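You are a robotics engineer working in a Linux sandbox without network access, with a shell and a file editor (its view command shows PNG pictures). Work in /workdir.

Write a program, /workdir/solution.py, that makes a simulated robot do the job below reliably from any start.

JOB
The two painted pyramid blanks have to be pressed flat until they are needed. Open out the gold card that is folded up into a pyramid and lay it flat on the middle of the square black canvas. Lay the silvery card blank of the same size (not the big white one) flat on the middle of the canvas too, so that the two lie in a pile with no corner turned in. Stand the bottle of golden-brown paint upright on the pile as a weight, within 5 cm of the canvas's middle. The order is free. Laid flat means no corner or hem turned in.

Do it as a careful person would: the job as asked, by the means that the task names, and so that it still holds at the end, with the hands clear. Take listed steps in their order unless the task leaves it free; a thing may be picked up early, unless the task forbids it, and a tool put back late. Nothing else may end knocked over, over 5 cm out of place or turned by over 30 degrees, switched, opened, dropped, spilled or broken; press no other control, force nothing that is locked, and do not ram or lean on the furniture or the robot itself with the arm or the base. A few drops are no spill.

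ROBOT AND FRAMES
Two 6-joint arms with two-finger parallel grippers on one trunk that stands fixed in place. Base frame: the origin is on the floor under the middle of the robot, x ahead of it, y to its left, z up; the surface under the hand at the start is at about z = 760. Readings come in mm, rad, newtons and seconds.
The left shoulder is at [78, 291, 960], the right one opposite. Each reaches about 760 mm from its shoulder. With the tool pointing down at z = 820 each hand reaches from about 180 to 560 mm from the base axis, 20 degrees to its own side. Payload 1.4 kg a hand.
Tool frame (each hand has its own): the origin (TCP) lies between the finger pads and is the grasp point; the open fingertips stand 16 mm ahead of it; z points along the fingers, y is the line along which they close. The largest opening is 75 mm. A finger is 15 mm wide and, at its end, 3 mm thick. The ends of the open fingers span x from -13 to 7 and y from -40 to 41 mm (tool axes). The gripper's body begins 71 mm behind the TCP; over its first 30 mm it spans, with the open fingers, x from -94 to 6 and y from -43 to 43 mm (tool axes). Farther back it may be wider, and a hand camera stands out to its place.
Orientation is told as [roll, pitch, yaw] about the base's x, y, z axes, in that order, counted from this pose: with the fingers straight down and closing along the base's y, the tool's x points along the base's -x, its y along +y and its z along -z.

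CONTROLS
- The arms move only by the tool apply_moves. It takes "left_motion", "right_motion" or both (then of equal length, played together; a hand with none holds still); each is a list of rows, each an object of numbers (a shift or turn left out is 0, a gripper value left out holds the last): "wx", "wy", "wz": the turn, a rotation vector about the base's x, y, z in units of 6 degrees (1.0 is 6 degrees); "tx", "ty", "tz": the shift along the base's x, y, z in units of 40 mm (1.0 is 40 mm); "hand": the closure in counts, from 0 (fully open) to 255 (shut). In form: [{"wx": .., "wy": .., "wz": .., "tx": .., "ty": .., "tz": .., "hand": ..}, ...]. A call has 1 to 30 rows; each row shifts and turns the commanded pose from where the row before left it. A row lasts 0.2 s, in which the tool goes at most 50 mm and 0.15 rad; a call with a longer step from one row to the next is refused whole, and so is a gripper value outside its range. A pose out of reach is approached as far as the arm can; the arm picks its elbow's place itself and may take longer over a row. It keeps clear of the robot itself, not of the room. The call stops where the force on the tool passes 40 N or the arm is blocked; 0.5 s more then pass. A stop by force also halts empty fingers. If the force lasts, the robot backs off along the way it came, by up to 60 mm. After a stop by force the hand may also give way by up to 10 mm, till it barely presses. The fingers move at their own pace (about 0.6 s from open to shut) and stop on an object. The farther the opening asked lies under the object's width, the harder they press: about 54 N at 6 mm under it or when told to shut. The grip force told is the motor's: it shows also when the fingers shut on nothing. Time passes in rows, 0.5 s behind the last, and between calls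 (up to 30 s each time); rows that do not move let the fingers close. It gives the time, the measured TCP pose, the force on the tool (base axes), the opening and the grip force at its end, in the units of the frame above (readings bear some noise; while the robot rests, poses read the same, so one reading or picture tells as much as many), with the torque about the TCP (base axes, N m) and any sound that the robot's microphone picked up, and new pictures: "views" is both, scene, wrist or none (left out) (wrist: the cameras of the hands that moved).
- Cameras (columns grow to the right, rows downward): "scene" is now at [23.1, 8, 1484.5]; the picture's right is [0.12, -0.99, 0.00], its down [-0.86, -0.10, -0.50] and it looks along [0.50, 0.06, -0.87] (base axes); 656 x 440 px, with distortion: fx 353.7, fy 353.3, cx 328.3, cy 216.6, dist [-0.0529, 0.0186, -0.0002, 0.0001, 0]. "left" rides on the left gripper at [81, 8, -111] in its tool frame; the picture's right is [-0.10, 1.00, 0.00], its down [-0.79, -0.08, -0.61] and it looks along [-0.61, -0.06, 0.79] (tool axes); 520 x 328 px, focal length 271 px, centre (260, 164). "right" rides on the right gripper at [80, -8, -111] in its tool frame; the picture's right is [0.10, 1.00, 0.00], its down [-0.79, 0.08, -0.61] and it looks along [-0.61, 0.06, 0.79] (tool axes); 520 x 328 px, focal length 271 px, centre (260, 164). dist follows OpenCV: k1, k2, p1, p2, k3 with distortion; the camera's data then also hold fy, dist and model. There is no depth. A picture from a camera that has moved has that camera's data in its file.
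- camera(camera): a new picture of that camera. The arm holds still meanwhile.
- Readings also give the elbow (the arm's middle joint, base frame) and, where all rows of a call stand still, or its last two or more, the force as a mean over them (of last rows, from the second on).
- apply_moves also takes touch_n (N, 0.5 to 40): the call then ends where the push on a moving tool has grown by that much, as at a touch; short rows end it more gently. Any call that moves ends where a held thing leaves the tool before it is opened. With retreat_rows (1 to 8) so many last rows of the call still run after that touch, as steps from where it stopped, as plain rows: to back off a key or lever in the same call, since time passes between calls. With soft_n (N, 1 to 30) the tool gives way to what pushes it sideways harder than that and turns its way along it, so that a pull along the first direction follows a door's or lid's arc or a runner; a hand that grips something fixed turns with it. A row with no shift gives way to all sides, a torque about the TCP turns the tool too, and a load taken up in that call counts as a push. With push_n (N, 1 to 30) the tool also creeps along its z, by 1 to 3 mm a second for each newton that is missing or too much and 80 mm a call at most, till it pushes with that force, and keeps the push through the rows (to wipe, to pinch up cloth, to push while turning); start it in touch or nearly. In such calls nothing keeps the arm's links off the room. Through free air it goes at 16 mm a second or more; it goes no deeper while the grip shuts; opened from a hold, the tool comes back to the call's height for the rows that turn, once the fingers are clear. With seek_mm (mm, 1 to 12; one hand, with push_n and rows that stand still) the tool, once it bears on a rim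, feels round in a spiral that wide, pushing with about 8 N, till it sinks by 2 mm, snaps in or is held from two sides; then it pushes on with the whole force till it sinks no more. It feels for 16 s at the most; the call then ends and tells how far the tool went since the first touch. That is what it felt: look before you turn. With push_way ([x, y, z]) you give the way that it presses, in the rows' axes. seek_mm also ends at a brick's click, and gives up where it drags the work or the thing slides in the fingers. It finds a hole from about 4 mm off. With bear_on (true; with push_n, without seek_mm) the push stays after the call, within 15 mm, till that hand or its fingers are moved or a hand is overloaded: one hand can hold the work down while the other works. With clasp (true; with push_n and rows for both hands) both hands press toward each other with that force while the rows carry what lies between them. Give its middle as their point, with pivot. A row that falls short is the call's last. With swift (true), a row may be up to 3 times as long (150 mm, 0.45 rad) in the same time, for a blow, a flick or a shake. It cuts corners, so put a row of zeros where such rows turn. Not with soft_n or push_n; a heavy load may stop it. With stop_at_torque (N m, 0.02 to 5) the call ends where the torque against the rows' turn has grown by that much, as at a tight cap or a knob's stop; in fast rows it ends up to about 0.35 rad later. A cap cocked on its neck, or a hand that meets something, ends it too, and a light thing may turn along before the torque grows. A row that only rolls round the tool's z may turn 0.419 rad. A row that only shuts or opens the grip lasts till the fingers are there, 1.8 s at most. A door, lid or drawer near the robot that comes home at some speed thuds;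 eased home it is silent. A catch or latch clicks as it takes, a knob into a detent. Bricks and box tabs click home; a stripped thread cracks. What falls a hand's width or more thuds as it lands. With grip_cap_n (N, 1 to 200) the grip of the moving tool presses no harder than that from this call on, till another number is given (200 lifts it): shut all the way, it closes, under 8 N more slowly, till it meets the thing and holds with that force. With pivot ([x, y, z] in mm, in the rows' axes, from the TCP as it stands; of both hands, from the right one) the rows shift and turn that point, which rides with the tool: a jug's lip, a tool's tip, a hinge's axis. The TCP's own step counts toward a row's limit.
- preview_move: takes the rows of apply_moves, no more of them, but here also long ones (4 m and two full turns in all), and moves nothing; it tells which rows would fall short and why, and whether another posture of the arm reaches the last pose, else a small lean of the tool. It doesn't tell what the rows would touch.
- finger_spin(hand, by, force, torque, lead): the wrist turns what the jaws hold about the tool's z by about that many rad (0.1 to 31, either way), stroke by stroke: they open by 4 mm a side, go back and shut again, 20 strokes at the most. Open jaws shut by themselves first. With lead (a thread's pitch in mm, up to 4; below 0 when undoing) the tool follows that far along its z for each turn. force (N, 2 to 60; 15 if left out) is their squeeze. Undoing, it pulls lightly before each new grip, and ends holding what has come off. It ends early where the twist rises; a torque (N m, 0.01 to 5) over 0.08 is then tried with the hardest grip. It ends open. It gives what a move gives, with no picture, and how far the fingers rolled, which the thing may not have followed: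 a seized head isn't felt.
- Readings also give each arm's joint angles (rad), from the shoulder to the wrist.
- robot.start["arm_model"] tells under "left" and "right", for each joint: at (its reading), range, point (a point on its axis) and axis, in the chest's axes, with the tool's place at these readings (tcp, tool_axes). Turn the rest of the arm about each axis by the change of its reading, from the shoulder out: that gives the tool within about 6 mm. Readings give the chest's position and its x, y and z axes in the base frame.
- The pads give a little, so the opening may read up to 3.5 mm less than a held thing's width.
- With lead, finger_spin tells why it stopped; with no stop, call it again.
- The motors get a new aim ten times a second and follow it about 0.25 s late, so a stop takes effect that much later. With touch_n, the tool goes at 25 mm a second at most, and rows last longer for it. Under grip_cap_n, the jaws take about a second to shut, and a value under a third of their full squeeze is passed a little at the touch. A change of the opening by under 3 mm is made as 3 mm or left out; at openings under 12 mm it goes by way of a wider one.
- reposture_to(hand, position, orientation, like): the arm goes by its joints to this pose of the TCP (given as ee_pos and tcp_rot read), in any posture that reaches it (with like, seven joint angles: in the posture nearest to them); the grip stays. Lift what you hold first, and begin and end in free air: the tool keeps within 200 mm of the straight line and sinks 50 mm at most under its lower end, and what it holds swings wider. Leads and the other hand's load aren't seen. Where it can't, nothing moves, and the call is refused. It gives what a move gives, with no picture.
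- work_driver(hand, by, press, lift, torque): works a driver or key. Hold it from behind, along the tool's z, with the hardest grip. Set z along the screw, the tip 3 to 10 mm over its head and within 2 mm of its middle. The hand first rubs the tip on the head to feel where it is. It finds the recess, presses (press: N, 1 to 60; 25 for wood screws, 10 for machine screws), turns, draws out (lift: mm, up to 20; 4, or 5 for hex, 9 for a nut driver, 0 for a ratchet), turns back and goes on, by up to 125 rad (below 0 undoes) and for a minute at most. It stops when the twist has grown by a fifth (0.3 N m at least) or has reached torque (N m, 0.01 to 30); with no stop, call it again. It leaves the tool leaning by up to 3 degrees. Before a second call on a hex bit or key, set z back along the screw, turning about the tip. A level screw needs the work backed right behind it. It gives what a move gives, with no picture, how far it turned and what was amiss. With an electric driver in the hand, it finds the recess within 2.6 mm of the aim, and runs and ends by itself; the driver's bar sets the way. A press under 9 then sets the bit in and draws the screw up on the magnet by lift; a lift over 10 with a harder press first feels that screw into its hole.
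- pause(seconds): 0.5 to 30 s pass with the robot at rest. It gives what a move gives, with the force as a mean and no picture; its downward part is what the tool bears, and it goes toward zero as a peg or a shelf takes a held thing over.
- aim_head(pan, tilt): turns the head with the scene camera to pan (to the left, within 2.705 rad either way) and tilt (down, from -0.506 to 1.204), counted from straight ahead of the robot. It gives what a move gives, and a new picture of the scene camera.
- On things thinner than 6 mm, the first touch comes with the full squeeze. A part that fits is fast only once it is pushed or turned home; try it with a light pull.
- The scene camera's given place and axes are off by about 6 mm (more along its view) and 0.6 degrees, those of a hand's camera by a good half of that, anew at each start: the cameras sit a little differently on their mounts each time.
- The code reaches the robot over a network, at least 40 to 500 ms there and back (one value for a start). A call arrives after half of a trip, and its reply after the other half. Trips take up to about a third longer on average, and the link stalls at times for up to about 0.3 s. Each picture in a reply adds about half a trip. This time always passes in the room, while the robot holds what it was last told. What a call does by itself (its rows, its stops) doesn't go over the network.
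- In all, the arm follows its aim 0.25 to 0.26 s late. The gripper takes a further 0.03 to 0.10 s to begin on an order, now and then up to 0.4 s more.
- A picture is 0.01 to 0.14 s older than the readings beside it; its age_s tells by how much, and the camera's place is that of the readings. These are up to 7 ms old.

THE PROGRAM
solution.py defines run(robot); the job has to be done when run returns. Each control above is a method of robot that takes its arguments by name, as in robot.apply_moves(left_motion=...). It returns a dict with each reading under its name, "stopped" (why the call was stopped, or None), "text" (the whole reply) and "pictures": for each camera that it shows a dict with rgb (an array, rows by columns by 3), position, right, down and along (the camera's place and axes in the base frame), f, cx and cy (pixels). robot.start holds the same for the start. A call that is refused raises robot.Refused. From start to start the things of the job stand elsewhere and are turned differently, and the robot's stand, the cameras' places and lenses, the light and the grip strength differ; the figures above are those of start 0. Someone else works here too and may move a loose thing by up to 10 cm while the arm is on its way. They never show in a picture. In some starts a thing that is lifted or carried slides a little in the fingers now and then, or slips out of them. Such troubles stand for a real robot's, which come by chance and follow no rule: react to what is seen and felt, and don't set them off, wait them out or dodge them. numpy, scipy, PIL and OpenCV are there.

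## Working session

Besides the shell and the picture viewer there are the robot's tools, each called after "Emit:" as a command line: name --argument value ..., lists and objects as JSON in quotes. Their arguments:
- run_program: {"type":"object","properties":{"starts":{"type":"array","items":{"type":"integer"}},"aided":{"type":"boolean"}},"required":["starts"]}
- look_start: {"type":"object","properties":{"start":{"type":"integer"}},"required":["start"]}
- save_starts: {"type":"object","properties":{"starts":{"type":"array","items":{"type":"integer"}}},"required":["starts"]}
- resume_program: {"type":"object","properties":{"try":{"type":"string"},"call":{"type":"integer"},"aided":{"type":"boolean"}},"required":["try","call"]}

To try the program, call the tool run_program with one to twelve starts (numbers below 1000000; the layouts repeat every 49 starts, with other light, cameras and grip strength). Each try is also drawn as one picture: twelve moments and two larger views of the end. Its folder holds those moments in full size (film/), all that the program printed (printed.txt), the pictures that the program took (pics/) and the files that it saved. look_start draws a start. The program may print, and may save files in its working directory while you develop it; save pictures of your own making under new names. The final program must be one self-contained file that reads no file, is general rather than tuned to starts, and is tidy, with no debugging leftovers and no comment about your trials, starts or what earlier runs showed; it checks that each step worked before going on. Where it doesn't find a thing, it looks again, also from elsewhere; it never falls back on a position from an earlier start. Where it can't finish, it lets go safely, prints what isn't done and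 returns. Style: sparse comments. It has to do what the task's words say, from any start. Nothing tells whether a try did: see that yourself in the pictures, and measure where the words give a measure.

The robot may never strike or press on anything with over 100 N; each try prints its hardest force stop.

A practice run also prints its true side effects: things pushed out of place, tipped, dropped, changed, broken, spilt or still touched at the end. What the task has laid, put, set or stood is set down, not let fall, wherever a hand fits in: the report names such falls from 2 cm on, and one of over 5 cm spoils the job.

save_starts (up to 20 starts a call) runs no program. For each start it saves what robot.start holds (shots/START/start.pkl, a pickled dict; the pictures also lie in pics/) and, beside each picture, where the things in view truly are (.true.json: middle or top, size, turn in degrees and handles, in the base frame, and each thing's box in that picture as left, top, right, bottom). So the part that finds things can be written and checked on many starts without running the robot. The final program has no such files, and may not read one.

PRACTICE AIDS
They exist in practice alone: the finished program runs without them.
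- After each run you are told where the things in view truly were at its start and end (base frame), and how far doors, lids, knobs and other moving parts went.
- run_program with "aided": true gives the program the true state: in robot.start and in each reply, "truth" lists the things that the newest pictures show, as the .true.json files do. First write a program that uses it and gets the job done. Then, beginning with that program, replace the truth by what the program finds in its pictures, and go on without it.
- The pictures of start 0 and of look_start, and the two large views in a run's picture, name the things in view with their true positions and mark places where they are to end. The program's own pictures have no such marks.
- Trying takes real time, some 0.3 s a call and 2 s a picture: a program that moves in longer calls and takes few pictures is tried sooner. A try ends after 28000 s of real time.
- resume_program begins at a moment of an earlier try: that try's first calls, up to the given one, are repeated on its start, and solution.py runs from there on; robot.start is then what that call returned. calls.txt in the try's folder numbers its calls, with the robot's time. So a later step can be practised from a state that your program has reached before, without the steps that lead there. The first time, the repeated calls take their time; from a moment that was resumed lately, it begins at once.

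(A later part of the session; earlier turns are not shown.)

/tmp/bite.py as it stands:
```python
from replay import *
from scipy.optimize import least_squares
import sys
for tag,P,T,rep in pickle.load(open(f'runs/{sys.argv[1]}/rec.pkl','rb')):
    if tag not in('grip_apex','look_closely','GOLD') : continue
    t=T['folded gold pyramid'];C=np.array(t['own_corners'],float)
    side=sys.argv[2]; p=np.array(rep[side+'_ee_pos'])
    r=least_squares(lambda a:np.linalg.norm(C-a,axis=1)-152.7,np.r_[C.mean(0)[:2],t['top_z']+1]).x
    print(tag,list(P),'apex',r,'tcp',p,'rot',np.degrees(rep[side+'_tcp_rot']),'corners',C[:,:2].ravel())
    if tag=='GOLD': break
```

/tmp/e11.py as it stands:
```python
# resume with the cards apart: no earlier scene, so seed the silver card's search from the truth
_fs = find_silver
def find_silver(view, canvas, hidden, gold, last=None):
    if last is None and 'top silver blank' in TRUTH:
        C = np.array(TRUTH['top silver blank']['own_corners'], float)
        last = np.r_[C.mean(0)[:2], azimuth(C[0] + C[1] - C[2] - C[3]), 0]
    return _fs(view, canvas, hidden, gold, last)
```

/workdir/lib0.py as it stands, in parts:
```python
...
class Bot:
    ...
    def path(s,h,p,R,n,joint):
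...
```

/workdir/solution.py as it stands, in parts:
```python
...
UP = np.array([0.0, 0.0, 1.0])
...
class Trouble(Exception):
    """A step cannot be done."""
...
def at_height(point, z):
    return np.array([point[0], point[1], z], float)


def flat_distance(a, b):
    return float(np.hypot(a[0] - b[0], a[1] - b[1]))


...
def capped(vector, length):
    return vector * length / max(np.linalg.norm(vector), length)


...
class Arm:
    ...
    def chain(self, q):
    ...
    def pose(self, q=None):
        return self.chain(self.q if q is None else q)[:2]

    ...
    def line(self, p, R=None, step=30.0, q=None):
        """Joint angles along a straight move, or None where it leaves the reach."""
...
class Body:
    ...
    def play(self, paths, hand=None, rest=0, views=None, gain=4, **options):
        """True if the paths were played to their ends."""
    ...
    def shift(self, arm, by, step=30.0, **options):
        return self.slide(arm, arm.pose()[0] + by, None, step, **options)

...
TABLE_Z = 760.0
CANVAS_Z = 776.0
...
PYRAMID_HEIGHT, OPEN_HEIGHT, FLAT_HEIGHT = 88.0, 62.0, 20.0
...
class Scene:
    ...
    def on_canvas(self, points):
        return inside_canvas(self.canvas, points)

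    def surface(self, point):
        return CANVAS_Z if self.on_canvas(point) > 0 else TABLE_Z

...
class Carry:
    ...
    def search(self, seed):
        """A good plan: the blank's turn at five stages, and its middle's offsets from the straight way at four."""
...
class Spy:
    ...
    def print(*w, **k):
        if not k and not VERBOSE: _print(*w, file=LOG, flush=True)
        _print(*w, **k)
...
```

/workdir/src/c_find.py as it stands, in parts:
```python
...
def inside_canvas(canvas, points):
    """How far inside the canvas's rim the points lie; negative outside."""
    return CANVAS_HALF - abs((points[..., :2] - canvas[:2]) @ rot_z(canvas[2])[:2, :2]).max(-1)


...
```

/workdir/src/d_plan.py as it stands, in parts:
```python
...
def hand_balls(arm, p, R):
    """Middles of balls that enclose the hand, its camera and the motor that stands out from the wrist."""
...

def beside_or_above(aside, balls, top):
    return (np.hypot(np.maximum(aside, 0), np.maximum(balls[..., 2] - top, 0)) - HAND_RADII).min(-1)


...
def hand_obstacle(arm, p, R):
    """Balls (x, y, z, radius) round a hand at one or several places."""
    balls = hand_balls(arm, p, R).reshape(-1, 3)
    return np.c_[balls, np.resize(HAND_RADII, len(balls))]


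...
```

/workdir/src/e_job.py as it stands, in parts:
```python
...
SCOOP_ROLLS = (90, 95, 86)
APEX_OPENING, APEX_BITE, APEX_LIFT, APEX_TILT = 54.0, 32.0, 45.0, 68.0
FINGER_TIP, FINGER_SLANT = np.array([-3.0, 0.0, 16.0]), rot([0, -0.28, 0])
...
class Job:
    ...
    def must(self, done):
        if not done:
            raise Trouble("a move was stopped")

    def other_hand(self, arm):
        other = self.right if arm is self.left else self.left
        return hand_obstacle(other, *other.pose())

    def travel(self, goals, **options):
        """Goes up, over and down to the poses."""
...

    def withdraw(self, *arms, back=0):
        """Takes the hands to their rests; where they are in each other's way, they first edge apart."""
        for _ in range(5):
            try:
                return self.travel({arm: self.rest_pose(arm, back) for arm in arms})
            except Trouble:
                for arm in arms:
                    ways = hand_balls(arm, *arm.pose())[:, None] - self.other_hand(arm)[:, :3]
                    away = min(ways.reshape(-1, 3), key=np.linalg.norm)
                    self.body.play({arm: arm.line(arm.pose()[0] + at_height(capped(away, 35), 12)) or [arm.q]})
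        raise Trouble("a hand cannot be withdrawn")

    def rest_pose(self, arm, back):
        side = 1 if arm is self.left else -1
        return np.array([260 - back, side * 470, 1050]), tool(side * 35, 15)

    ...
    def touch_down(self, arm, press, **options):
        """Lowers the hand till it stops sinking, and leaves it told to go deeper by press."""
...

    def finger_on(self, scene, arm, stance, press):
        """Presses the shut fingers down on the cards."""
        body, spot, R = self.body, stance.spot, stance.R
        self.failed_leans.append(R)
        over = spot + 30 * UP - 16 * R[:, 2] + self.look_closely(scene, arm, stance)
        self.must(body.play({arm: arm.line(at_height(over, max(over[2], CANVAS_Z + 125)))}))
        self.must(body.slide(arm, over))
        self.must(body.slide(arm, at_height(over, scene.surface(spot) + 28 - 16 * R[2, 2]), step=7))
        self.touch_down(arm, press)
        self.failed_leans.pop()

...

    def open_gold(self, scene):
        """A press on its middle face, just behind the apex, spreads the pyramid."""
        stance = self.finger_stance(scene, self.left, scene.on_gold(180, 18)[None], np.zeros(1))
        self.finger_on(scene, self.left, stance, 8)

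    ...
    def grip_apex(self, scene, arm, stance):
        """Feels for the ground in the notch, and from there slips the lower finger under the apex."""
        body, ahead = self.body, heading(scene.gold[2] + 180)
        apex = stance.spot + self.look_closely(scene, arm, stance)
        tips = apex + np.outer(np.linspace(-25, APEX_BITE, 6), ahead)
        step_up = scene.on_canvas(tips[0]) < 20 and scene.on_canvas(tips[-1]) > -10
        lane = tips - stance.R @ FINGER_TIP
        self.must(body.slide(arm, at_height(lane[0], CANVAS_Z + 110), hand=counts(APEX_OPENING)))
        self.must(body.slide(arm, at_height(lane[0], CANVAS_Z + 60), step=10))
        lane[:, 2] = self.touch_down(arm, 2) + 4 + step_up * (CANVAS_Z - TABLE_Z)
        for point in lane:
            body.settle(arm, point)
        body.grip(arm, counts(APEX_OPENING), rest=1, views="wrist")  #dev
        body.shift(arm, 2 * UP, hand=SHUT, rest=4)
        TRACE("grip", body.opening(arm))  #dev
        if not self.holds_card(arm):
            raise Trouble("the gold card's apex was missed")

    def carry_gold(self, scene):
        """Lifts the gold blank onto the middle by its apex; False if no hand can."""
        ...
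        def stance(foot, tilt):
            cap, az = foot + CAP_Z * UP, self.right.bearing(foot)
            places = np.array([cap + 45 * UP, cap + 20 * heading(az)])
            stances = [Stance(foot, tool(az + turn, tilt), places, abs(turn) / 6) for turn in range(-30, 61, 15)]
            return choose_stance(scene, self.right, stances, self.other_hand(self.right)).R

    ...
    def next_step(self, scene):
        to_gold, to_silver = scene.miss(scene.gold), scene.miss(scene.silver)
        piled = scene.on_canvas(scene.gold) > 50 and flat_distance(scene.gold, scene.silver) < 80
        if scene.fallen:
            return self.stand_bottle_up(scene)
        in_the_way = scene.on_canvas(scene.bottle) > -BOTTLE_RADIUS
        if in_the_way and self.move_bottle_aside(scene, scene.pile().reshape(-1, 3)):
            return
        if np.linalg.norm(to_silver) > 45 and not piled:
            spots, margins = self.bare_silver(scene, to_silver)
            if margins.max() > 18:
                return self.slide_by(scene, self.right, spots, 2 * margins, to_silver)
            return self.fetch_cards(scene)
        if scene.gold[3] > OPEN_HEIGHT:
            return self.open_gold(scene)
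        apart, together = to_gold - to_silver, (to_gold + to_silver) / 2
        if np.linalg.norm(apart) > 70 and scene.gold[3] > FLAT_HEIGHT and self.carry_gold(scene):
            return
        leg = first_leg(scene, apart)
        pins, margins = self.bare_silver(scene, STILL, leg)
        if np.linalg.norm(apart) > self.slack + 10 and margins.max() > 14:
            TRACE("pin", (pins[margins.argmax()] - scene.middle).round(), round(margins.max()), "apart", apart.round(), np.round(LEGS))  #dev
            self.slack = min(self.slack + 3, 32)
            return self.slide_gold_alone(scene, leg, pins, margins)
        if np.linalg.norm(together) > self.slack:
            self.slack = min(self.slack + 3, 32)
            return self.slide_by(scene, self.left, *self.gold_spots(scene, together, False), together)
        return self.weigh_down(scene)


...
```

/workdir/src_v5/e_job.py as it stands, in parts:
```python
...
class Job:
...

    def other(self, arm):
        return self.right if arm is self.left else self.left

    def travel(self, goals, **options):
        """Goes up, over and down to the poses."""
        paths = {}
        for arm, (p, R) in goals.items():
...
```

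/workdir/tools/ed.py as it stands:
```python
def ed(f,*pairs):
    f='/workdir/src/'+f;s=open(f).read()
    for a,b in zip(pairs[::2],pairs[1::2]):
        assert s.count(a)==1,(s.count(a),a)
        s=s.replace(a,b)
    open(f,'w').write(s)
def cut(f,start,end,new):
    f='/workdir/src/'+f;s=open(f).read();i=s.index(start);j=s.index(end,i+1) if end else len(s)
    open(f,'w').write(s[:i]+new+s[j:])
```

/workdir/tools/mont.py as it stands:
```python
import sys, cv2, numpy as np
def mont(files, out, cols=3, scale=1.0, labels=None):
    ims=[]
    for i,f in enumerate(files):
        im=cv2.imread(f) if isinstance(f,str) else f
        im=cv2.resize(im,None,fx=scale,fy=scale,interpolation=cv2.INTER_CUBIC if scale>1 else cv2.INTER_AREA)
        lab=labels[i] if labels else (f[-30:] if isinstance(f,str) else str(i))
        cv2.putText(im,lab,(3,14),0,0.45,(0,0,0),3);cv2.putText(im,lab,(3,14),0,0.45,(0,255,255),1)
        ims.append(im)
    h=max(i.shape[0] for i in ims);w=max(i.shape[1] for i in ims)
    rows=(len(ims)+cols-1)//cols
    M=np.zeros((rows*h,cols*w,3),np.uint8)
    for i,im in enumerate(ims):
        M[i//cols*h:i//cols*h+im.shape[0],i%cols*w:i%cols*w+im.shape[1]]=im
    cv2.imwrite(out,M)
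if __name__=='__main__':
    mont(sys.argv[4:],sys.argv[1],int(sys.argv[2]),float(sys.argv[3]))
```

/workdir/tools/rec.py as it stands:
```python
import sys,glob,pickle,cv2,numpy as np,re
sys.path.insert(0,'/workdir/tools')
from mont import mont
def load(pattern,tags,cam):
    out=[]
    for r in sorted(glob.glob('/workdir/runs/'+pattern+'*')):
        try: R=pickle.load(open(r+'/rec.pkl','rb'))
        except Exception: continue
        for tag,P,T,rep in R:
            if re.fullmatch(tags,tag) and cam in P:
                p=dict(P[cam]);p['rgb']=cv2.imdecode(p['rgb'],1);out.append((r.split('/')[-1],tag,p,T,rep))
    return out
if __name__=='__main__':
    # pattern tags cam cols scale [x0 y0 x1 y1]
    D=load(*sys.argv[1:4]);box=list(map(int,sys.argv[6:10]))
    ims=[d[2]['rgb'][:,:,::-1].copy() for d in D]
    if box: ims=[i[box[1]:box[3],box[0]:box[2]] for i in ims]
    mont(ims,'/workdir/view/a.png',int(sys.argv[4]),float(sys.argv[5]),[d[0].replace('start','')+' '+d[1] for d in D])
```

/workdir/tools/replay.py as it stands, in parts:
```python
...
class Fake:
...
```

```bash
cd /workdir && cat runs/076_start235/log.txt | cut -c1-220 | head -50; PYTHONPATH=$PYTHONPATH:tools python /tmp/bite.py 076_start235 left
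```

```text
[3] LOOK can [274.   9.  89.] sil [12, 13, 77, 0] gold [371, 87, 175, 37] bot [181, -335, 760] [0.63 0.86 0.93 0.86]
    TRUE 
plan left 90 8 [17, 1163]
plan left -90 -97 [27, 40]
plan right -90 -7 [27, 1162]
gold shift left stance 32 69 [10. 12.  5.] spot [371.  87.] cost [1162.   37.] 0.5
touch left tip z 799 lag -2 held 6 now 0.4
grip 1.7
lifted corner z [108. 112.  47.  29.] top 112.0 hands 100 290 open 1.7 15.5
over corner z [107. 127.  72.  36.] top 127.0 hands 106 290 open 1.7 15.5
down corner z [66. 78. 26. 16.] top 78.0 hands 56 290 open 1.7 15.5
[46] LOOK can [274.   9.  90.] sil [17, 16, 78, 0] gold [38, 3, 57, 30] bot [181, -335, 760] [0.55 0.86 0.82 0.59]
    TRUE can [275  16] sil [11 15] c9 az 76 top 21 open 1.0 gold [38  3] c30 az 56 top 46 open 1.0 w [514 386] bot [ 174 -334] z 0.0 tilt 0
gold shift left stance -90 30 [ -4. -21.   0.] spot [ 16. -30.] cost [3. 3.] 0.52
touch left tip z 782 lag 0 held 6 now -0.1
slid [-22.   5.   0.] [-17.   2.   1.]
[59] LOOK can [271.   8.  89.] sil [9, 20, 75, 0] gold [29, 7, 53, 26] bot [185, -335, 760] [0.58 0.86 0.79 0.58]
    TRUE can [275  16] sil [-2 19] c9 az 72 top 21 open 1.0 gold [24  5] c16 az 52 top 43 open 1.0 w [514 386] bot [ 174 -334] z 0.0 tilt 0
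gold shift left stance -65 58 [  1. -13.  10.] spot [-28.  51.] cost [219. 121.] 0.58
touch left tip z 780 lag -1 held 12 now 0.5
mount [-1.9  3.5 -0.2]
bottle tilt 30 miss [-12.  10.  67.] 0.78
bottle tilt 30 miss [ 6. -1. 31.] 0.77
bottle tilt 30 miss [ 5.  0. 24.] 0.79
bottle tilt 30 miss [2. 0. 1.] 0.79
cap 35.9
bottle over 35.9 sag 9 10 true z 33.0 tilt 2 at [  9. -17.]
touch right tip z 872 lag -11 held 11 now 0.6
[95] LOOK can [275.   9.  89.] sil [4, 17, 75, 0] gold [27, 4, 54, 8] bot [16, -8, 778] [0.57 0.84 0.85 0.73 0.57]
    TRUE can [275  16] sil [-1 16] c10 az 73 top 20 open 1.0 gold [26  4] c18 az 53 top 22 open 1.0 w [514 386] bot [ 15 -10] z 17.0 tilt 0
Done.
look_closely ['left'] apex [643.8 100.6 797.1] tcp [634.9  46.  940.5] rot [-68.3  -5.6 100.3] corners [541. 207. 522.  16. 736. -16. 756. 199.]
grip_apex ['left'] apex [672.1 105.  798.2] tcp [673.4  97.6 807.8] rot [-68.8  -4.9 100.5] corners [584. 224. 541.  37. 748. -23. 796. 187.]
GOLD ['scene'] apex [677.9 105.1 852.3] tcp [673.7  97.7 859.9] rot [-68.   -5.6 100.4] corners [594. 232. 549.  26. 748. -23. 790. 187.]
```

```bash
cd /workdir && python tools/rec.py 076 'grip_apex' left 1 2
```

```text
(no output)
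```

View /workdir/view/a.png

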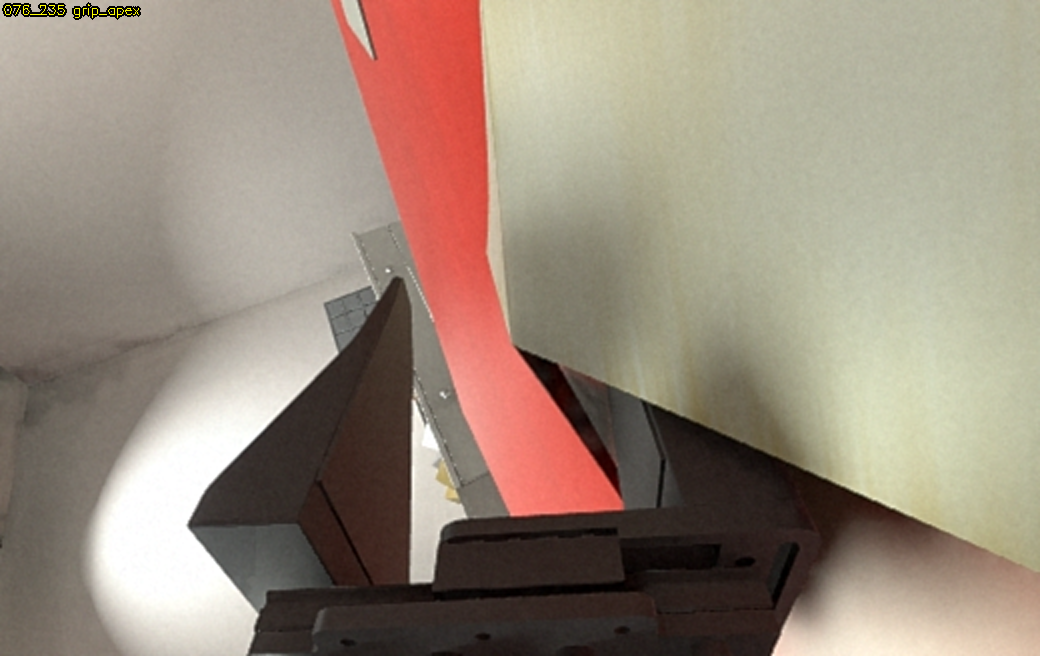

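```bash
cd /workdir
python - <<'E'
import sys; sys.path.insert(0,'tools')
from ed import ed, cut
f='e_job.py'
ed(f,"= 54.0, 32.0, 45.0, 68.0","= 54.0, 16.0, 45.0, 68.0","np.linspace(-25, APEX_BITE, 6)","np.linspace(-25, APEX_BITE + 12, 6)")
E
python tools/exp.py /tmp/e11.py; for s in 244 342 391; do echo $s; grep -A1 LOOK runs/060_start$s/log.txt | grep -v '^--' | cut -c1-170 | sed -n 5,12p; done
```

```text
244
[51] LOOK can [ 444. -109.   75.] sil [13, 4, 13, 0] gold [71, 122, 215, 81] bot [292, -104, 760] [0.76 0.86 0.76 0.74]
    TRUE can [ 447 -100] sil [9 4] c13 az 13 top 20 open 1.0 gold [ 71 127] c141 az -146 top 93 open 0.8 w [303 353] bot [ 289 -103] z 0.0 tilt 0
[61] LOOK can [ 444. -108.   75.] sil [12, 2, 13, 0] gold [61, 135, 203, 31] bot [292, -105, 760] [0.75 0.87 0.87 0.85]
    TRUE can [ 447 -100] sil [9 2] c13 az 13 top 20 open 1.0 gold [ 59 138] c162 az -158 top 43 open 1.0 w [303 353] bot [ 289 -103] z 0.0 tilt 0
[85] LOOK can [ 444. -108.   75.] sil None gold [26, 22, 155, 16] bot [293, -105, 760] [0.77 0.86 0.56 0.56 0.43]
    TRUE can [ 447 -100] sil [-67 -30] c70 az -3 top 225 open 0.44 gold [26 21] c50 az 151 top 144 open 1.0 w [303 353] bot [ 289 -103] z 0.0 tilt 0
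[88] LOOK can [ 444. -107.   75.] sil [73, -26, -4, 0] gold [26, 22, 155, 16] bot [292, -105, 760] [0.76 0.86 0.55 0.55 0.46]
    TRUE can [ 447 -100] sil [-67 -30] c70 az -3 top 225 open 0.44 gold [26 21] c50 az 151 top 144 open 1.0 w [303 353] bot [ 289 -103] z 0.0 tilt 0
342
[49] LOOK can [ 453. -114.   75.] sil [16, 1, 9, 0] gold [67, 108, 579, 86] bot [302, -104, 760] [0.74 0.88 0.53 0.5  0.78]
    TRUE can [ 447 -100] sil [18 -1] c6 az 8 top 20 open 1.0 gold [ 78 107] c127 az -139 top 94 open 0.79 w [303 353] bot [ 289 -103] z 0.0 tilt 0
[67] LOOK can [ 452. -123.   73.] sil [33, -32, 356, 0] gold [56, 101, 581, 11] bot [302, -95, 760] [0.62 0.88 0.71 0.74 0.82]
    TRUE can [ 445 -108] sil [ 36 -36] c35 az -5 top 20 open 1.0 gold [ 61 101] c136 az -141 top 30 open 1.0 w [303 353] bot [291 -95] z 0.0 tilt 0
[92] LOOK can [ 451. -121.   74.] sil None gold [8, -19, 237, 13] bot [303, -97, 760] [0.75 0.88 0.79 0.85 0.43]
    TRUE can [ 445 -107] sil [ -13 -195] c169 az -11 top 25 open 0.49 gold [  6 -22] c17 az -124 top 32 open 1.0 w [303 353] bot [291 -96] z 0.0 tilt 0
[95] LOOK can [ 448. -120.   74.] sil [-16, -201, 7, 0] gold [8, -20, 237, 12] bot [301, -97, 760] [0.75 0.87 0.79 0.84 0.46]
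    TRUE can [ 445 -107] sil [ -13 -195] c169 az -11 top 25 open 0.49 gold [  6 -22] c17 az -124 top 32 open 1.0 w [303 353] bot [291 -96] z 0.0 tilt 0
391
[50] LOOK can [ 443. -108.   75.] sil [11, 4, 13, 0] gold [66, 172, 209, 79] bot [297, -103, 760] [0.77 0.9  0.84 0.84]
    TRUE can [ 447 -100] sil [7 3] c16 az 13 top 20 open 1.0 gold [ 65 174] c182 az -152 top 90 open 0.83 w [303 353] bot [ 289 -103] z 0.0 tilt 0
[63] LOOK can [ 443. -108.   75.] sil [12, -10, 7, 0] gold [36, 162, 209, 6] bot [297, -104, 760] [0.8  0.89 0.9  0.86]
    TRUE can [ 447 -100] sil [  6 -10] c21 az 8 top 20 open 1.0 gold [ 31 160] c176 az -152 top 22 open 1.0 w [303 353] bot [ 289 -103] z 0.0 tilt 0
[89] LOOK can [ 443. -108.   75.] sil None gold None bot [298, -104, 760] [0.7  0.9  0.42 0.4 ]
    TRUE can [ 447 -100] sil [-50 -37] c69 az -9 top 189 open 0.71 gold [109 -37] c131 az 132 top 93 open 1.0 w [303 353] bot [ 289 -103] z 0.0 tilt 0
[92] LOOK can [ 442. -106.   75.] sil None gold None bot [295, -104, 760] [0.7  0.89 0.41 0.4 ]
    TRUE can [ 447 -100] sil [-50 -37] c69 az -9 top 189 open 0.71 gold [109 -37] c131 az 132 top 93 open 1.0 w [303 353] bot [ 289 -103] z 0.0 tilt 0
```

```bash
cd /workdir && python - <<'E'
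import sys; sys.path.insert(0,'tools')
from ed import ed, cut
f='e_job.py'
ed(f,"""        step_up = scene.on_canvas(tips[0]) < 20 and scene.on_canvas(tips[-1]) > -10
""","")
ed(f,"""        lane[:, 2] = self.touch_down(arm, 2) + 4 + step_up * (CANVAS_Z - TABLE_Z)
""","""        ground = scene.surface(tips[0])
        lane[:, 2] = self.touch_down(arm, 2) + 4 + max(stance.spot[2] - 40, *map(scene.surface, tips)) - ground
""")
ed(f,'''    def finger_on(self, scene, arm, stance, press):
        """Presses the shut fingers down on the cards."""''','''    def finger_on(self, scene, arm, stance, press=None):
        """Lowers the shut fingers over a spot of the cards, and presses on it if that is asked."""''')
ed(f,"""        self.touch_down(arm, press)
        self.failed_leans.pop()""","""        if press:
            self.touch_down(arm, press)
        else:
            self.must(body.shift(arm, -10 * UP, step=7))
        self.failed_leans.pop()""")
ed(f,'''    def open_gold(self, scene):
        """A press on its middle face, just behind the apex, spreads the pyramid."""''','''    def open_gold(self, scene, fully):
        """A press on its middle face, just behind the apex, spreads the pyramid."""''')
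ed(f,"self.finger_on(scene, self.left, stance, 8)","self.finger_on(scene, self.left, stance, 8 if fully else None)")
ed(f,"""        if scene.gold[3] > OPEN_HEIGHT:
            return self.open_gold(scene)
        apart, together = to_gold - to_silver, (to_gold + to_silver) / 2
        if np.linalg.norm(apart) > 70 and scene.gold[3] > FLAT_HEIGHT and self.carry_gold(scene):
""","""        apart, together = to_gold - to_silver, (to_gold + to_silver) / 2
        stayed_behind = flat_distance(scene.gold, scene.silver) > 100
        if scene.gold[3] > OPEN_HEIGHT:
            return self.open_gold(scene, not stayed_behind)
        if stayed_behind and scene.gold[3] > FLAT_HEIGHT and self.carry_gold(scene):
""")
E
python tools/exp.py /tmp/e11.py; grep -c stayed_behind solution.py; python - <<'E'
import glob,re,numpy as np
D=[]
for f in sorted(glob.glob('/workdir/runs/0[3-6]*/log.txt')):
    L=[l for l in open(f) if 'LOOK' in l]
    for l in L:
        m=re.search(r'sil \[(.*?)\] gold \[(.*?)\]',l)
        if not m: continue
        s,g=(np.array(eval(x)) for x in m.groups())
        if np.hypot(*s[:2])<45 and g[3]>62: D.append((round(np.hypot(*(g-s)[:2])),f.split('/')[-2]))
D.sort(); print(len(D),np.percentile([d[0] for d in D],[10,50,75,90])); print(D[-25:])
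E
```

```text
3
130 [29.  47.  57.  78.2]
[(63, '041_start130'), (63, '058_start98'), (66, '041_start130'), (68, '051_start142'), (69, '064_start195'), (70, '038_start126'), (70, '051_start142'), (70, '064_start207'), (71, '064_start195'), (76, '064_start207'), (77, '058_start98'), (77, '058_start98'), (89, '033_start107'), (89, '060_start342'), (90, '058_start101'), (90, '064_start342'), (92, '064_start342'), (107, '058_start101'), (109, '060_start244'), (119, '060_start342'), (124, '064_start256'), (126, '064_start256'), (131, '060_start244'), (156, '060_start391'), (177, '060_start391')]
```

Emit:
resume_program --try "060_start244" --call 51 --aided true

```text
start 244: the program ran to its end; ended at 303 s after 125 calls; force stops 0; side effects: none; picture: runs/077_start244/film.png
truly, at the start (base frame, mm): folded gold pyramid middle [625.0, 260.0, 792.0], its own corners [[532.0, 179.0, 767.0], [539.0, 172.0, 767.0], [747.0, 227.0, 762.0], [599.0, 384.0, 762.0]], 73% lying open; middle of the canvas top [447.0, -100.0, 775.0], turned -15.0 degrees; top silver blank middle [590.0, 220.0, 764.0], its own corners [[759.0, 194.0, 764.0], [649.0, 381.0, 761.0], [461.0, 268.0, 767.0], [565.0, 82.0, 766.0]], 100% lying open; gold paint bottle middle [736.0, -203.0, 807.0], turned 180.0 degrees; black canvas panel middle [447.0, -100.0, 768.0], turned -15.0 degrees; big white pyramid blank middle [303.0, 353.0, 761.0], its own corners [[93.0, 367.0, 762.0], [231.0, 138.0, 761.0], [474.0, 313.0, 764.0], [320.0, 525.0, 765.0]], 100% lying open
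truly, at the end (base frame, mm): folded gold pyramid middle [469.0, -109.0, 777.0], its own corners [[399.0, 44.0, 778.0], [306.0, -151.0, 776.0], [501.0, -243.0, 782.0], [593.0, -49.0, 780.0]], 100% lying open; middle of the canvas top [447.0, -100.0, 775.0], turned -15.0 degrees; top silver blank middle [442.0, -105.0, 777.0], its own corners [[594.0, -184.0, 777.0], [550.0, 28.0, 777.0], [335.0, -18.0, 781.0], [374.0, -228.0, 778.0]], 100% lying open; gold paint bottle middle [453.0, -96.0, 824.0], turned -161.0 degrees; big white pyramid blank middle [303.0, 353.0, 761.0], its own corners [[93.0, 367.0, 762.0], [231.0, 138.0, 761.0], [474.0, 313.0, 764.0], [320.0, 525.0, 765.0]], 100% lying open; dish of white glue middle [64.0, 523.0, 774.0], turned 135.0 degrees
truly, parts that move: dial turns from 0 (shut) to 355 (open) degrees: 0 at the start, 0 to 0 on the way, 0 at the end; small spray bottle trigger turns from 0 (shut) to 20 (open) degrees: -0 at the start, -0 to -0 on the way, -0 at the end
Trouble: the bottle was not brought all the way
Done.
```

```bash
cd /workdir && cat runs/077_start244/log.txt | cut -c1-200 | grep -v 'bottle tilt' | head -60
```

```text
[3] LOOK can [ 444. -109.   75.] sil [5, 8, 13, 0] gold [63, 121, 215, 82] bot [292, -105, 760] [0.77 0.86 0.74 0.84]
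    TRUE 
gold shift left stance -20 30 [-0. -6. 12.] spot [ 78. 132.] cost [0. 0.] 0.44
[11] LOOK can [ 445. -108.   75.] sil [5, 6, 13, 0] gold [57, 135, 201, 31] bot [292, -105, 760] [0.77 0.87 0.89 0.89]
    TRUE can [ 447 -100] sil [10  3] c12 az 13 top 20 open 1.0 gold [ 62 139] c163 az -159 top 43 open 1.0 w [303 353] bot [ 289 -103] z 0.0 tilt 0
plan left 90 -46 [0, 6]
plan right 90 94 [0, 25]
plan right -90 -12 [0, 12]
gold shift left stance 36 69 [ 6. -1. -1.] spot [ 57. 135.] cost [12.  6.] 0.38
touch left tip z 812 lag 1 held 9 now 0.3
grip 1.6
lifted corner z [116. 105.  30.  47.] top 116.0 hands 104 292 open 1.6 16.5
over corner z [113. 109.  25.  37.] top 113.0 hands 106 292 open 1.6 16.5
down corner z [76. 70. 18. 19.] top 76.0 hands 59 292 open 1.6 16.5
[52] LOOK can [ 444. -109.   75.] sil [12, 5, 12, 0] gold [0, 9, 155, 21] bot [293, -104, 760] [0.87 0.86 0.87 0.72]
    TRUE can [ 447 -100] sil [15  1] c8 az 13 top 20 open 1.0 gold [2 5] c20 az 156 top 42 open 1.0 w [303 353] bot [ 289 -103] z 0.0 tilt 0
gold shift left stance -40 30 [-3. -8. 13.] spot [54. 64.] cost [13. 12.] 0.48
touch left tip z 786 lag 0 held 9 now 0.8
mount [-1.8  2.4 -0.5]
cap 36.5
  STOP call 81 stopped in row 5 (right hand): the held thing left the tool; the commanded pose is now the measured one []
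bottle over 0.0 sag 14 0 true z 0.0 tilt 0 at [ 276. -105.]
Trouble: the bottle was not brought all the way
[87] LOOK can [ 444. -109.   75.] sil [13, 3, 12, 0] gold [1, 7, 155, 14] bot [278, -106, 760] [0.87 0.88 0.87 0.72]
    TRUE can [ 447 -100] sil [16  1] c8 az 13 top 20 open 1.0 gold [2 3] c22 az 155 top 37 open 1.0 w [303 353] bot [ 276 -105] z 0.0 tilt 0
gold shift left stance -40 30 [-4. -8. 15.] spot [55. 61.] cost [13. 12.] 0.5
touch left tip z 786 lag -2 held 12 now 0.8
cap 36.5
bottle over 36.5 sag 14 8 true z 43.0 tilt 2 at [-8. -2.]
touch right tip z 865 lag -12 held 11 now 0.4
[125] LOOK can [ 444. -108.   75.] sil [14, 1, 11, 0] gold [3, 3, 154, 0] bot [8, 6, 778] [0.84 0.69 0.67 0.81 0.71]
    TRUE can [ 447 -100] sil [17 -1] c7 az 12 top 21 open 1.0 gold [2 0] c24 az 155 top 22 open 1.0 w [303 353] bot [6 4] z 17.0 tilt 0
Done.
```

Emit:
resume_program --try "060_start342" --call 49 --aided true

```text
start 342: the program ran to its end; ended at 314 s after 134 calls; force stops 0; side effects: none; picture: runs/078_start342/film.png
truly, at the start (base frame, mm): folded gold pyramid middle [625.0, 260.0, 792.0], its own corners [[532.0, 179.0, 767.0], [539.0, 172.0, 767.0], [747.0, 227.0, 762.0], [599.0, 384.0, 762.0]], 73% lying open; middle of the canvas top [447.0, -100.0, 775.0], turned -15.0 degrees; top silver blank middle [590.0, 220.0, 764.0], its own corners [[759.0, 194.0, 764.0], [649.0, 381.0, 761.0], [461.0, 268.0, 767.0], [565.0, 82.0, 766.0]], 100% lying open; gold paint bottle middle [736.0, -203.0, 807.0], turned 180.0 degrees; black canvas panel middle [447.0, -100.0, 768.0], turned -15.0 degrees; big white pyramid blank middle [303.0, 353.0, 761.0], its own corners [[93.0, 367.0, 762.0], [231.0, 138.0, 761.0], [474.0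, 313.0, 764.0], [320.0, 525.0, 765.0]], 100% lying open
truly, at the end (base frame, mm): folded gold pyramid middle [469.0, -110.0, 777.0], its own corners [[406.0, 46.0, 778.0], [305.0, -144.0, 776.0], [495.0, -245.0, 782.0], [596.0, -56.0, 781.0]], 100% lying open; middle of the canvas top [447.0, -100.0, 775.0], turned -15.0 degrees; top silver blank middle [445.0, -104.0, 777.0], its own corners [[589.0, -196.0, 777.0], [565.0, 19.0, 777.0], [347.0, -8.0, 780.0], [367.0, -220.0, 778.0]], 100% lying open; gold paint bottle middle [443.0, -98.0, 824.0], turned -161.0 degrees; big white pyramid blank middle [303.0, 353.0, 761.0], its own corners [[93.0, 367.0, 762.0], [231.0, 138.0, 761.0], [474.0, 313.0, 764.0], [320.0, 525.0, 765.0]], 100% lying open; dish of white glue middle [64.0, 523.0, 774.0], turned 135.0 degrees
truly, parts that move: dial turns from 0 (shut) to 355 (open) degrees: 0 at the start, 0 to 0 on the way, 0 at the end; small spray bottle trigger turns from 0 (shut) to 20 (open) degrees: -0 at the start, -0 to -0 on the way, -0 at the end
Trouble: the gold card's apex was missed
Done.
```

Emit:
resume_program --try "060_start391" --call 50 --aided true

```text
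start 391: the program ran to its end; ended at 373 s after 221 calls; force stops 0; side effects: none; picture: runs/079_start391/film.png
truly, at the start (base frame, mm): folded gold pyramid middle [625.0, 260.0, 792.0], its own corners [[532.0, 179.0, 767.0], [539.0, 172.0, 767.0], [747.0, 227.0, 762.0], [599.0, 384.0, 762.0]], 73% lying open; middle of the canvas top [447.0, -100.0, 775.0], turned -15.0 degrees; top silver blank middle [590.0, 220.0, 764.0], its own corners [[759.0, 194.0, 764.0], [649.0, 381.0, 761.0], [461.0, 268.0, 767.0], [565.0, 82.0, 766.0]], 100% lying open; gold paint bottle middle [736.0, -203.0, 807.0], turned 180.0 degrees; black canvas panel middle [447.0, -100.0, 768.0], turned -15.0 degrees; big white pyramid blank middle [303.0, 353.0, 761.0], its own corners [[93.0, 367.0, 762.0], [231.0, 138.0, 761.0], [474.0, 313.0, 764.0], [320.0, 525.0, 765.0]], 100% lying open
truly, at the end (base frame, mm): folded gold pyramid middle [453.0, -100.0, 786.0], its own corners [[373.0, 44.0, 776.0], [294.0, -142.0, 776.0], [490.0, -232.0, 779.0], [574.0, -34.0, 781.0]], 100% lying open; middle of the canvas top [447.0, -101.0, 775.0], turned -15.0 degrees; top silver blank middle [438.0, -104.0, 777.0], its own corners [[583.0, -195.0, 777.0], [556.0, 20.0, 777.0], [339.0, -9.0, 779.0], [361.0, -221.0, 777.0]], 100% lying open; gold paint bottle middle [736.0, -203.0, 807.0], turned 180.0 degrees; black canvas panel middle [447.0, -101.0, 768.0], turned -15.0 degrees; gold paint cap middle [736.0, -203.0, 849.0], turned 180.0 degrees; dish of gold paint middle [898.0, -205.0, 774.0], turned 135.0 degrees; big white pyramid blank middle [303.0, 353.0, 761.0], its own corners [[93.0, 367.0, 762.0], [231.0, 138.0, 761.0], [474.0, 313.0, 764.0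], [320.0, 525.0, 765.0]], 100% lying open
truly, parts that move: dial turns from 0 (shut) to 355 (open) degrees: 0 at the start, 0 to 0 on the way, 0 at the end
Trouble: a hand cannot be withdrawn
Trouble: a hand cannot be withdrawn
Trouble: a hand cannot be withdrawn
Trouble: a hand cannot be withdrawn
Trouble: a hand cannot be withdrawn
Trouble: a hand cannot be withdrawn
Trouble: a hand cannot be withdrawn
Trouble: a hand cannot be withdrawn
Trouble: a hand cannot be withdrawn
Trouble: a hand cannot be withdrawn
Not done: the gold card does not lie flat; the bottle does not stand on the canvas's middle
```

```bash
cd /workdir; for r in 078_start342 079_start391; do cat runs/$r/log.txt | cut -c1-170 | grep -v 'bottle tilt\|mount\|^cap\|^touch' | head -40; done
```

```text
[3] LOOK can [ 453. -115.   75.] sil [16, 2, 9, 0] gold [70, 101, 223, 82] bot [302, -104, 760] [0.74 0.87 0.76 0.84]
    TRUE 
gold shift left stance -20 30 [-5.  1.  4.] spot [ 83. 113.] cost [0. 0.] 0.44
[11] LOOK can [ 453. -116.   75.] sil [16, 1, 8, 0] gold [66, 130, 205, 45] bot [301, -102, 760] [0.65 0.88 0.91 0.89]
    TRUE can [ 447 -100] sil [18 -4] c6 az 7 top 20 open 1.0 gold [ 69 132] c158 az -156 top 57 open 1.0 w [303 353] bot [ 289 -103] z 0.0 tilt 0
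plan left 90 -42 [0, 6]
plan right 90 38 [0, 24]
plan right -90 -8 [0, 14]
gold shift left stance 40 69 [ 15.  -6. -16.] spot [ 66. 130.] cost [14.  5.] 0.34
grip 0.0
Trouble: the gold card's apex was missed
[46] LOOK can [ 453. -114.   76.] sil [17, 1, 9, 0] gold [119, 160, 208, 38] bot [301, -104, 760] [0.77 0.88 0.95 0.96]
    TRUE can [ 447 -100] sil [19 -1] c5 az 8 top 20 open 1.0 gold [118 162] c213 az -153 top 50 open 1.0 w [303 353] bot [ 289 -103] z 0.0 tilt 0
plan left 90 -49 [0, 8]
plan right 90 81 [0, 24]
plan right -90 -44 [0, 14]
gold shift left stance 37 69 [-1. -1. -0.] spot [119. 160.] cost [14. 14.] 0.46
grip 1.6
lifted corner z [116. 107.  30.  46.] top 116.0 hands 103 295 open 1.6 16.5
over corner z [112. 110.  22.  33.] top 112.0 hands 105 295 open 1.6 16.5
down corner z [73. 72. 18. 18.] top 73.0 hands 61 295 open 1.6 16.5
[85] LOOK can [ 454. -114.   76.] sil [21, 0, 8, 0] gold [9, 2, 154, 21] bot [299, -104, 760] [0.81 0.87 0.89 0.73]
    TRUE can [ 447 -100] sil [25 -3] c5 az 9 top 20 open 1.0 gold [ 9 -0] c28 az 154 top 44 open 1.0 w [303 353] bot [ 289 -103] z 0.0 tilt 0
gold shift left stance -20 30 [-9. -5. 13.] spot [ 22. -35.] cost [0. 0.] 0.62
slid [-14.   3.   0.] [-10.   0.   2.]
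[101] LOOK can [ 454. -114.   76.] sil [14, 2, 7, 0] gold [3, 4, 153, 13] bot [300, -104, 760] [0.8  0.87 0.9  0.73]
    TRUE can [ 447 -100] sil [18 -2] c6 az 8 top 20 open 1.0 gold [3 2] c22 az 152 top 38 open 1.0 w [303 353] bot [ 289 -103] z 0.0 tilt 0
gold shift left stance -40 30 [-7. -2.  9.] spot [59. 56.] cost [16. 12.] 0.52
bottle over 36.2 sag 14 11 true z 39.0 tilt 3 at [-19.  -8.]
[134] LOOK can [ 455. -114.   76.] sil [16, 1, 6, 0] gold [5, 2, 152, 0] bot [-1, 4, 778] [0.78 0.69 0.69 0.81 0.73]
    TRUE can [ 447 -100] sil [21 -2] c4 az 7 top 20 open 1.0 gold [3 1] c24 az 152 top 22 open 1.0 w [303 353] bot [-4  2] z 17.0 tilt 0
Done.
[3] LOOK can [ 443. -108.   75.] sil [4, 6, 13, 0] gold [64, 171, 209, 80] bot [297, -103, 760] [0.77 0.89 0.9  0.93]
    TRUE 
gold shift left stance -20 30 [ 3. -2. 15.] spot [ 80. 180.] cost [0. 0.] 0.66
[11] LOOK can [ 444. -108.   76.] sil [7, 0, 9, 0] gold [58, 183, 200, 28] bot [297, -104, 760] [0.81 0.89 0.93 0.91]
    TRUE can [ 447 -100] sil [10 -3] c14 az 10 top 20 open 1.0 gold [ 56 183] c202 az -160 top 41 open 1.0 w [303 353] bot [ 289 -103] z 0.0 tilt 0
plan left 90 -47 [0, 6]
plan right 90 83 [0, 25]
plan right -90 -43 [0, 14]
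gold shift left stance 30 69 [ 10. -14.  -6.] spot [ 58. 183.] cost [14. 14.] 0.43
grip 1.4
lifted corner z [  0. 111.  43.  42.] top 111.0 hands 103 290 open 1.4 15.5
over corner z [ 16. 112.  36.  35.] top 112.0 hands 106 290 open 1.4 15.5
down corner z [16. 70. 18. 19.] top 70.0 hands 61 290 open 1.4 15.5
[50] LOOK can [ 444. -108.   76.] sil [7, 1, 9, 0] gold [1, 16, 161, 30] bot [296, -103, 760] [0.88 0.89 0.85 0.72]
    TRUE can [ 447 -101] sil [12 -2] c12 az 9 top 20 open 1.0 gold [ 2 13] c21 az 161 top 51 open 1.0 w [303 353] bot [ 289 -102] z 0.0 tilt 0
pin [-69.  22.   1.] 30 apart [-25. -13.   0.] [0. 0.]
gold shift right stance -20 30 [ 6. 18.  3.] spot [-92.  67.] cost [46. 42.] 0.57
gold shift left stance -20 30 [14. -8. 13.] spot [81. 11.] cost [1. 0.] 0.73
slid [-25. -13.   0.] [-19. -13.   1.]
  STOP call 72 None ['right hand out of reach, approached as far as the arm can: row 6 (row 6: the arm would meet the other arm; short by 14.0 mm and 0.0 rad)']
  STOP call 74 None ['right hand out of reach, approached as far as the arm can: row 1 (row 1: the arm would meet the other arm; short by 21.0 mm and 0.0 rad)']
  STOP call 75 None ['right hand out of reach, approached as far as the arm can: row 1 (row 1: the arm would meet the other arm; short by 25.0 mm and 0.017 rad)']
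  STOP call 77 None ['right hand out of reach, approached as far as the arm can: row 1 (row 1: the arm would meet the other arm; short by 23.0 mm and 0.0 rad)']
  STOP call 78 None ['right hand out of reach, approached as far as the arm can: row 1 (row 1: the arm would meet the other arm; short by 26.0 mm and 0.017 rad)']
  STOP call 80 None ['right hand out of reach, approached as far as the arm can: row 1 (row 1: the arm would meet the other arm; short by 22.0 mm and 0.0 rad)']
  STOP call 81 None ['right hand out of reach, approached as far as the arm can: row 1 (row 1: the arm would meet the other arm; short by 24.0 mm and 0.017 rad)']
  STOP call 83 None ['right hand out of reach, approached as far as the arm can: row 1 (row 1: the arm would meet the other arm; short by 22.0 mm and 0.0 rad)']
  STOP call 84 None ['right hand out of reach, approached as far as the arm can: row 1 (row 1: the arm would meet the other arm; short by 24.0 mm and 0.017 rad)']
  STOP call 86 None ['right hand out of reach, approached as far as the arm can: row 1 (row 1: the arm would meet the other arm; short by 21.0 mm and 0.0 rad)']
Trouble: a hand cannot be withdrawn
  STOP call 87 None ['right hand out of reach, approached as far as the arm can: row 1 (row 1: the arm would meet the other arm; short by 25.0 mm and 0.017 rad)']
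  STOP call 89 None ['right hand out of reach, approached as far as the arm can: row 1 (row 1: the arm would meet the other arm; short by 22.0 mm and 0.0 rad)']
  STOP call 90 None ['right hand out of reach, approached as far as the arm can: row 1 (row 1: the arm would meet the other arm; short by 26.0 mm and 0.017 rad)']
  STOP call 92 None ['right hand out of reach, approached as far as the arm can: row 1 (row 1: the arm would meet the other arm; short by 23.0 mm and 0.0 rad)']
  STOP call 93 None ['right hand out of reach, approached as far as the arm can: row 1 (row 1: the arm would meet the other arm; short by 24.0 mm and 0.017 rad)']
  STOP call 95 None ['right hand out of reach, approached as far as the arm can: row 1 (row 1: the arm would meet the other arm; short by 22.0 mm and 0.0 rad)']
  STOP call 96 None ['right hand out of reach, approached as far as the arm can: row 1 (row 1: the arm would meet the other arm; short by 25.0 mm and 0.017 rad)']
  STOP call 98 None ['right hand out of reach, approached as far as the arm can: row 1 (row 1: the arm would meet the other arm; short by 22.0 mm and 0.0 rad)']
  STOP call 99 None ['right hand out of reach, approached as far as the arm can: row 1 (row 1: the arm would meet the other arm; short by 24.0 mm and 0.017 rad)']
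  STOP call 101 None ['right hand out of reach, approached as far as the arm can: row 1 (row 1: the arm would meet the other arm; short by 21.0 mm and 0.0 rad)']
```

```bash
cd /workdir; sed -n 115,128p runs/079_start391/calls.txt | cut -c1-200; ls runs/079_start391/film; python - <<'E'
import cv2,glob
f=sorted(glob.glob('/workdir/runs/079_start391/film/*'))[-1]
im=cv2.imread(f); cv2.imwrite('/workdir/view/a.png',cv2.resize(im,None,fx=1.8,fy=1.8,interpolation=cv2.INTER_CUBIC))
E
grep -l "meet the other arm" runs/*/log.txt; grep -l "cannot be withdrawn" runs/*/printed.txt
```

```text
115 216.6 s apply_moves
116 217.6 s apply_moves
117 218.6 s apply_moves
118 219.5 s apply_moves
119 220.7 s apply_moves
120 221.9 s apply_moves
121 223.7 s apply_moves
122 225.7 s apply_moves
123 226.8 s apply_moves
124 227.8 s apply_moves
125 228.8 s apply_moves
126 229.8 s apply_moves
127 230.8 s apply_moves
128 231.8 s apply_moves
00_0s.png
01_36s.png
02_58s.png
03_90s.png
04_103s.png
05_124s.png
06_148s.png
07_169s.png
08_195s.png
09_245s.png
10_304s.png
11_373s.png
runs/072_start235/log.txt
runs/079_start391/log.txt
runs/079_start391/printed.txt
```

View /workdir/view/a.png

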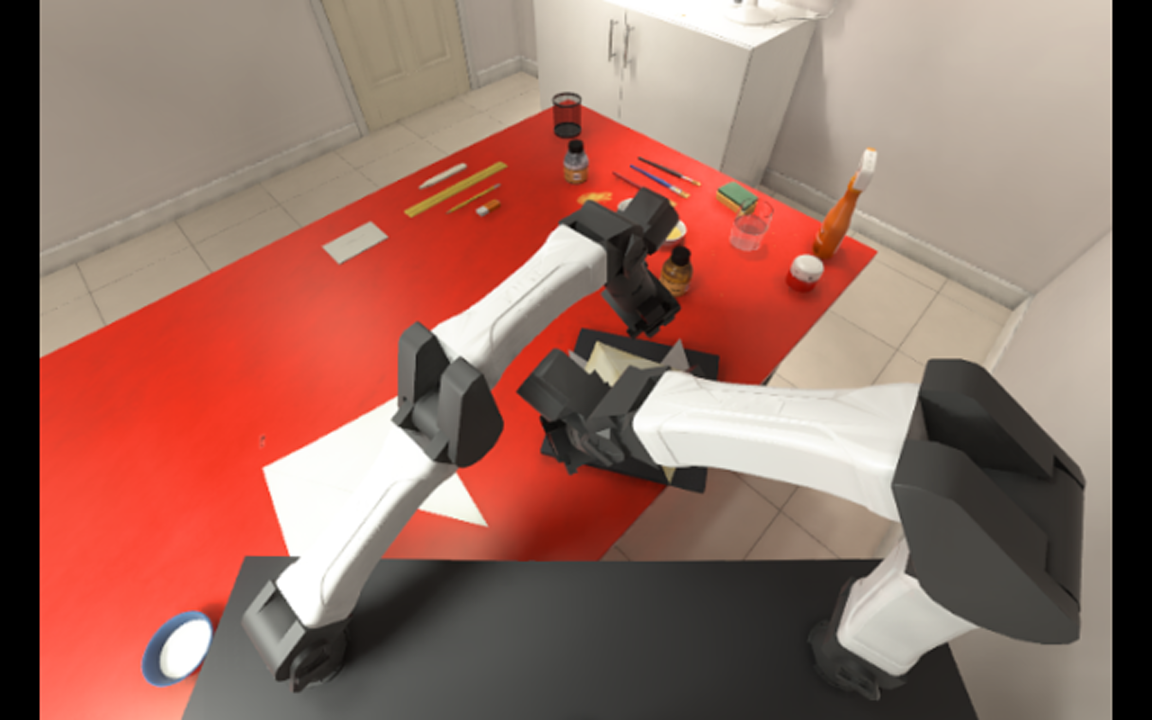

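```bash
cd /workdir && python - <<'E'
import glob,re,numpy as np,sys
sys.path.insert(0,'src')
from c_find import *
D=[]
for f in sorted(glob.glob('/workdir/runs/0[3-7]*/log.txt')):
    L=[l for l in open(f) if 'LOOK' in l]
    for l in L:
        m=re.search(r'can \[(.*?)\] sil \[(.*?)\] gold \[(.*?)\]',l)
        if not m: continue
        c=np.array(m.group(1).split(),float); s,g=(np.array(eval(x)) for x in m.groups()[1:])
        if np.hypot(*s[:2])<45 and np.hypot(*(g-s)[:2])>75: D.append((f.split('/')[-2],int(round(np.hypot(*(g-s)[:2]))),int(g[3]),int(inside_canvas(np.r_[0,0,c[2]],g.astype(float)))))
last=None
for d in D:
    if d[0]>'073': break
    print(('\n'+d[0] if d[0]!=last else ''),d[1:],end=' '); last=d[0]
E
```

```text
033_start107 (89, 83, 21) 
058_start101 (90, 78, 22)  (107, 88, 22)  (121, 34, 39) 
058_start98 (77, 81, 53)  (77, 81, 53) 
060_start244 (109, 82, -1)  (131, 81, -1)  (142, 31, -11) 
060_start342 (89, 85, 13)  (119, 86, 13) 
060_start391 (156, 79, -48)  (177, 79, -48)  (174, 6, -30) 
061_start391 (173, 6, -29)  (166, 6, -23)  (180, 0, -11)  (181, 0, -12)  (96, 0, 68) 
062_start342 (135, 11, 21)  (120, 15, 39)  (108, 7, 36)  (112, 7, 29)  (103, 3, 67)  (101, 8, 25)  (105, 2, 29)  (119, 0, -1)  (173, 0, -66)  (174, 0, -65)  (173, 0, -66)  (151, 0, -7)  (138, 1, -6) 
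063_start244 (142, 31, -11)  (148, 28, -16) 
064_start207 (76, 88, 58) 
064_start256 (124, 87, 22)  (126, 88, 23)  (145, 52, 12)  (141, 45, 13)  (101, 35, 61) 
064_start342 (90, 88, 23)  (92, 88, 29) 
071_start235 (399, 88, -270)  (366, 35, -233)  (365, 34, -233)  (365, 34, -233)  (365, 35, -235)  (366, 35, -234)  (366, 35, -234)  (365, 35, -233)  (365, 35, -233)  (365, 34, -233) 
072_start235 (400, 88, -269)  (367, 36, -234) 
```

```bash
cd /workdir && python - <<'E'
import sys; sys.path.insert(0,'tools')
from ed import ed, cut
f='e_job.py'
cut(f,"    def withdraw(self","    def rest_pose",'''    def withdraw(self, *arms, back=0):
        """Takes the hands to their rests; where the arms are in each other's way, they go singly or edge apart."""
        for _ in range(5):
            with suppress(Trouble):
                return self.travel({arm: self.rest_pose(arm, back) for arm in arms})
            for arm in arms:
                try:
                    self.travel({arm: self.rest_pose(arm, back)})
                except Trouble:
                    ways = arm_points(arm)[:, None] - arm_points(self.other(arm))
                    away = min(ways.reshape(-1, 3), key=np.linalg.norm)
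                    self.body.play({arm: arm.line(arm.pose()[0] + at_height(capped(away, 35), 12)) or [arm.q]})
        raise Trouble("a hand cannot be withdrawn")

''')
ed(f,"""    def other_hand(self, arm):
        other = self.right if arm is self.left else self.left
        return hand_obstacle(other, *other.pose())
""","""    def other(self, arm):
        return self.right if arm is self.left else self.left

    def other_hand(self, arm):
        return hand_obstacle(self.other(arm), *self.other(arm).pose())
""")
ed(f,"self.must(body.shift(arm, -10 * UP, step=7))","self.must(body.shift(arm, -14 * UP, step=7))")
ed(f,"flat_distance(scene.gold, scene.silver) > 100","flat_distance(scene.gold, scene.silver) > 110")
ed('d_plan.py',"def beside_or_above(",'''def arm_points(arm):
    """Points along the forearm and through the hand."""
    p, R, joints, _ = arm.chain(arm.q)
    return np.r_[np.linspace(joints[2], joints[3], 6), hand_balls(arm, p, R)]


def beside_or_above(''')
E
python tools/exp.py /tmp/e11.py; grep -c arm_points solution.py; PYTHONPATH=$PYTHONPATH:tools python - <<'E'
from replay import *
j=Job(Fake(0)); print(j.left.chain(j.left.q)[2], j.left.pose()[0])
E
```

```text
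2
[[  60.   299.9  919.2]
 [  77.6  290.4  960.1]
 [ 121.4  267.  1219.4]
 [ 342.4  148.7 1246.8]
 [ 377.5  130.  1172.9]
 [ 342.8  148.7 1137.5]] [ 299.5  149.1 1006.2]
```

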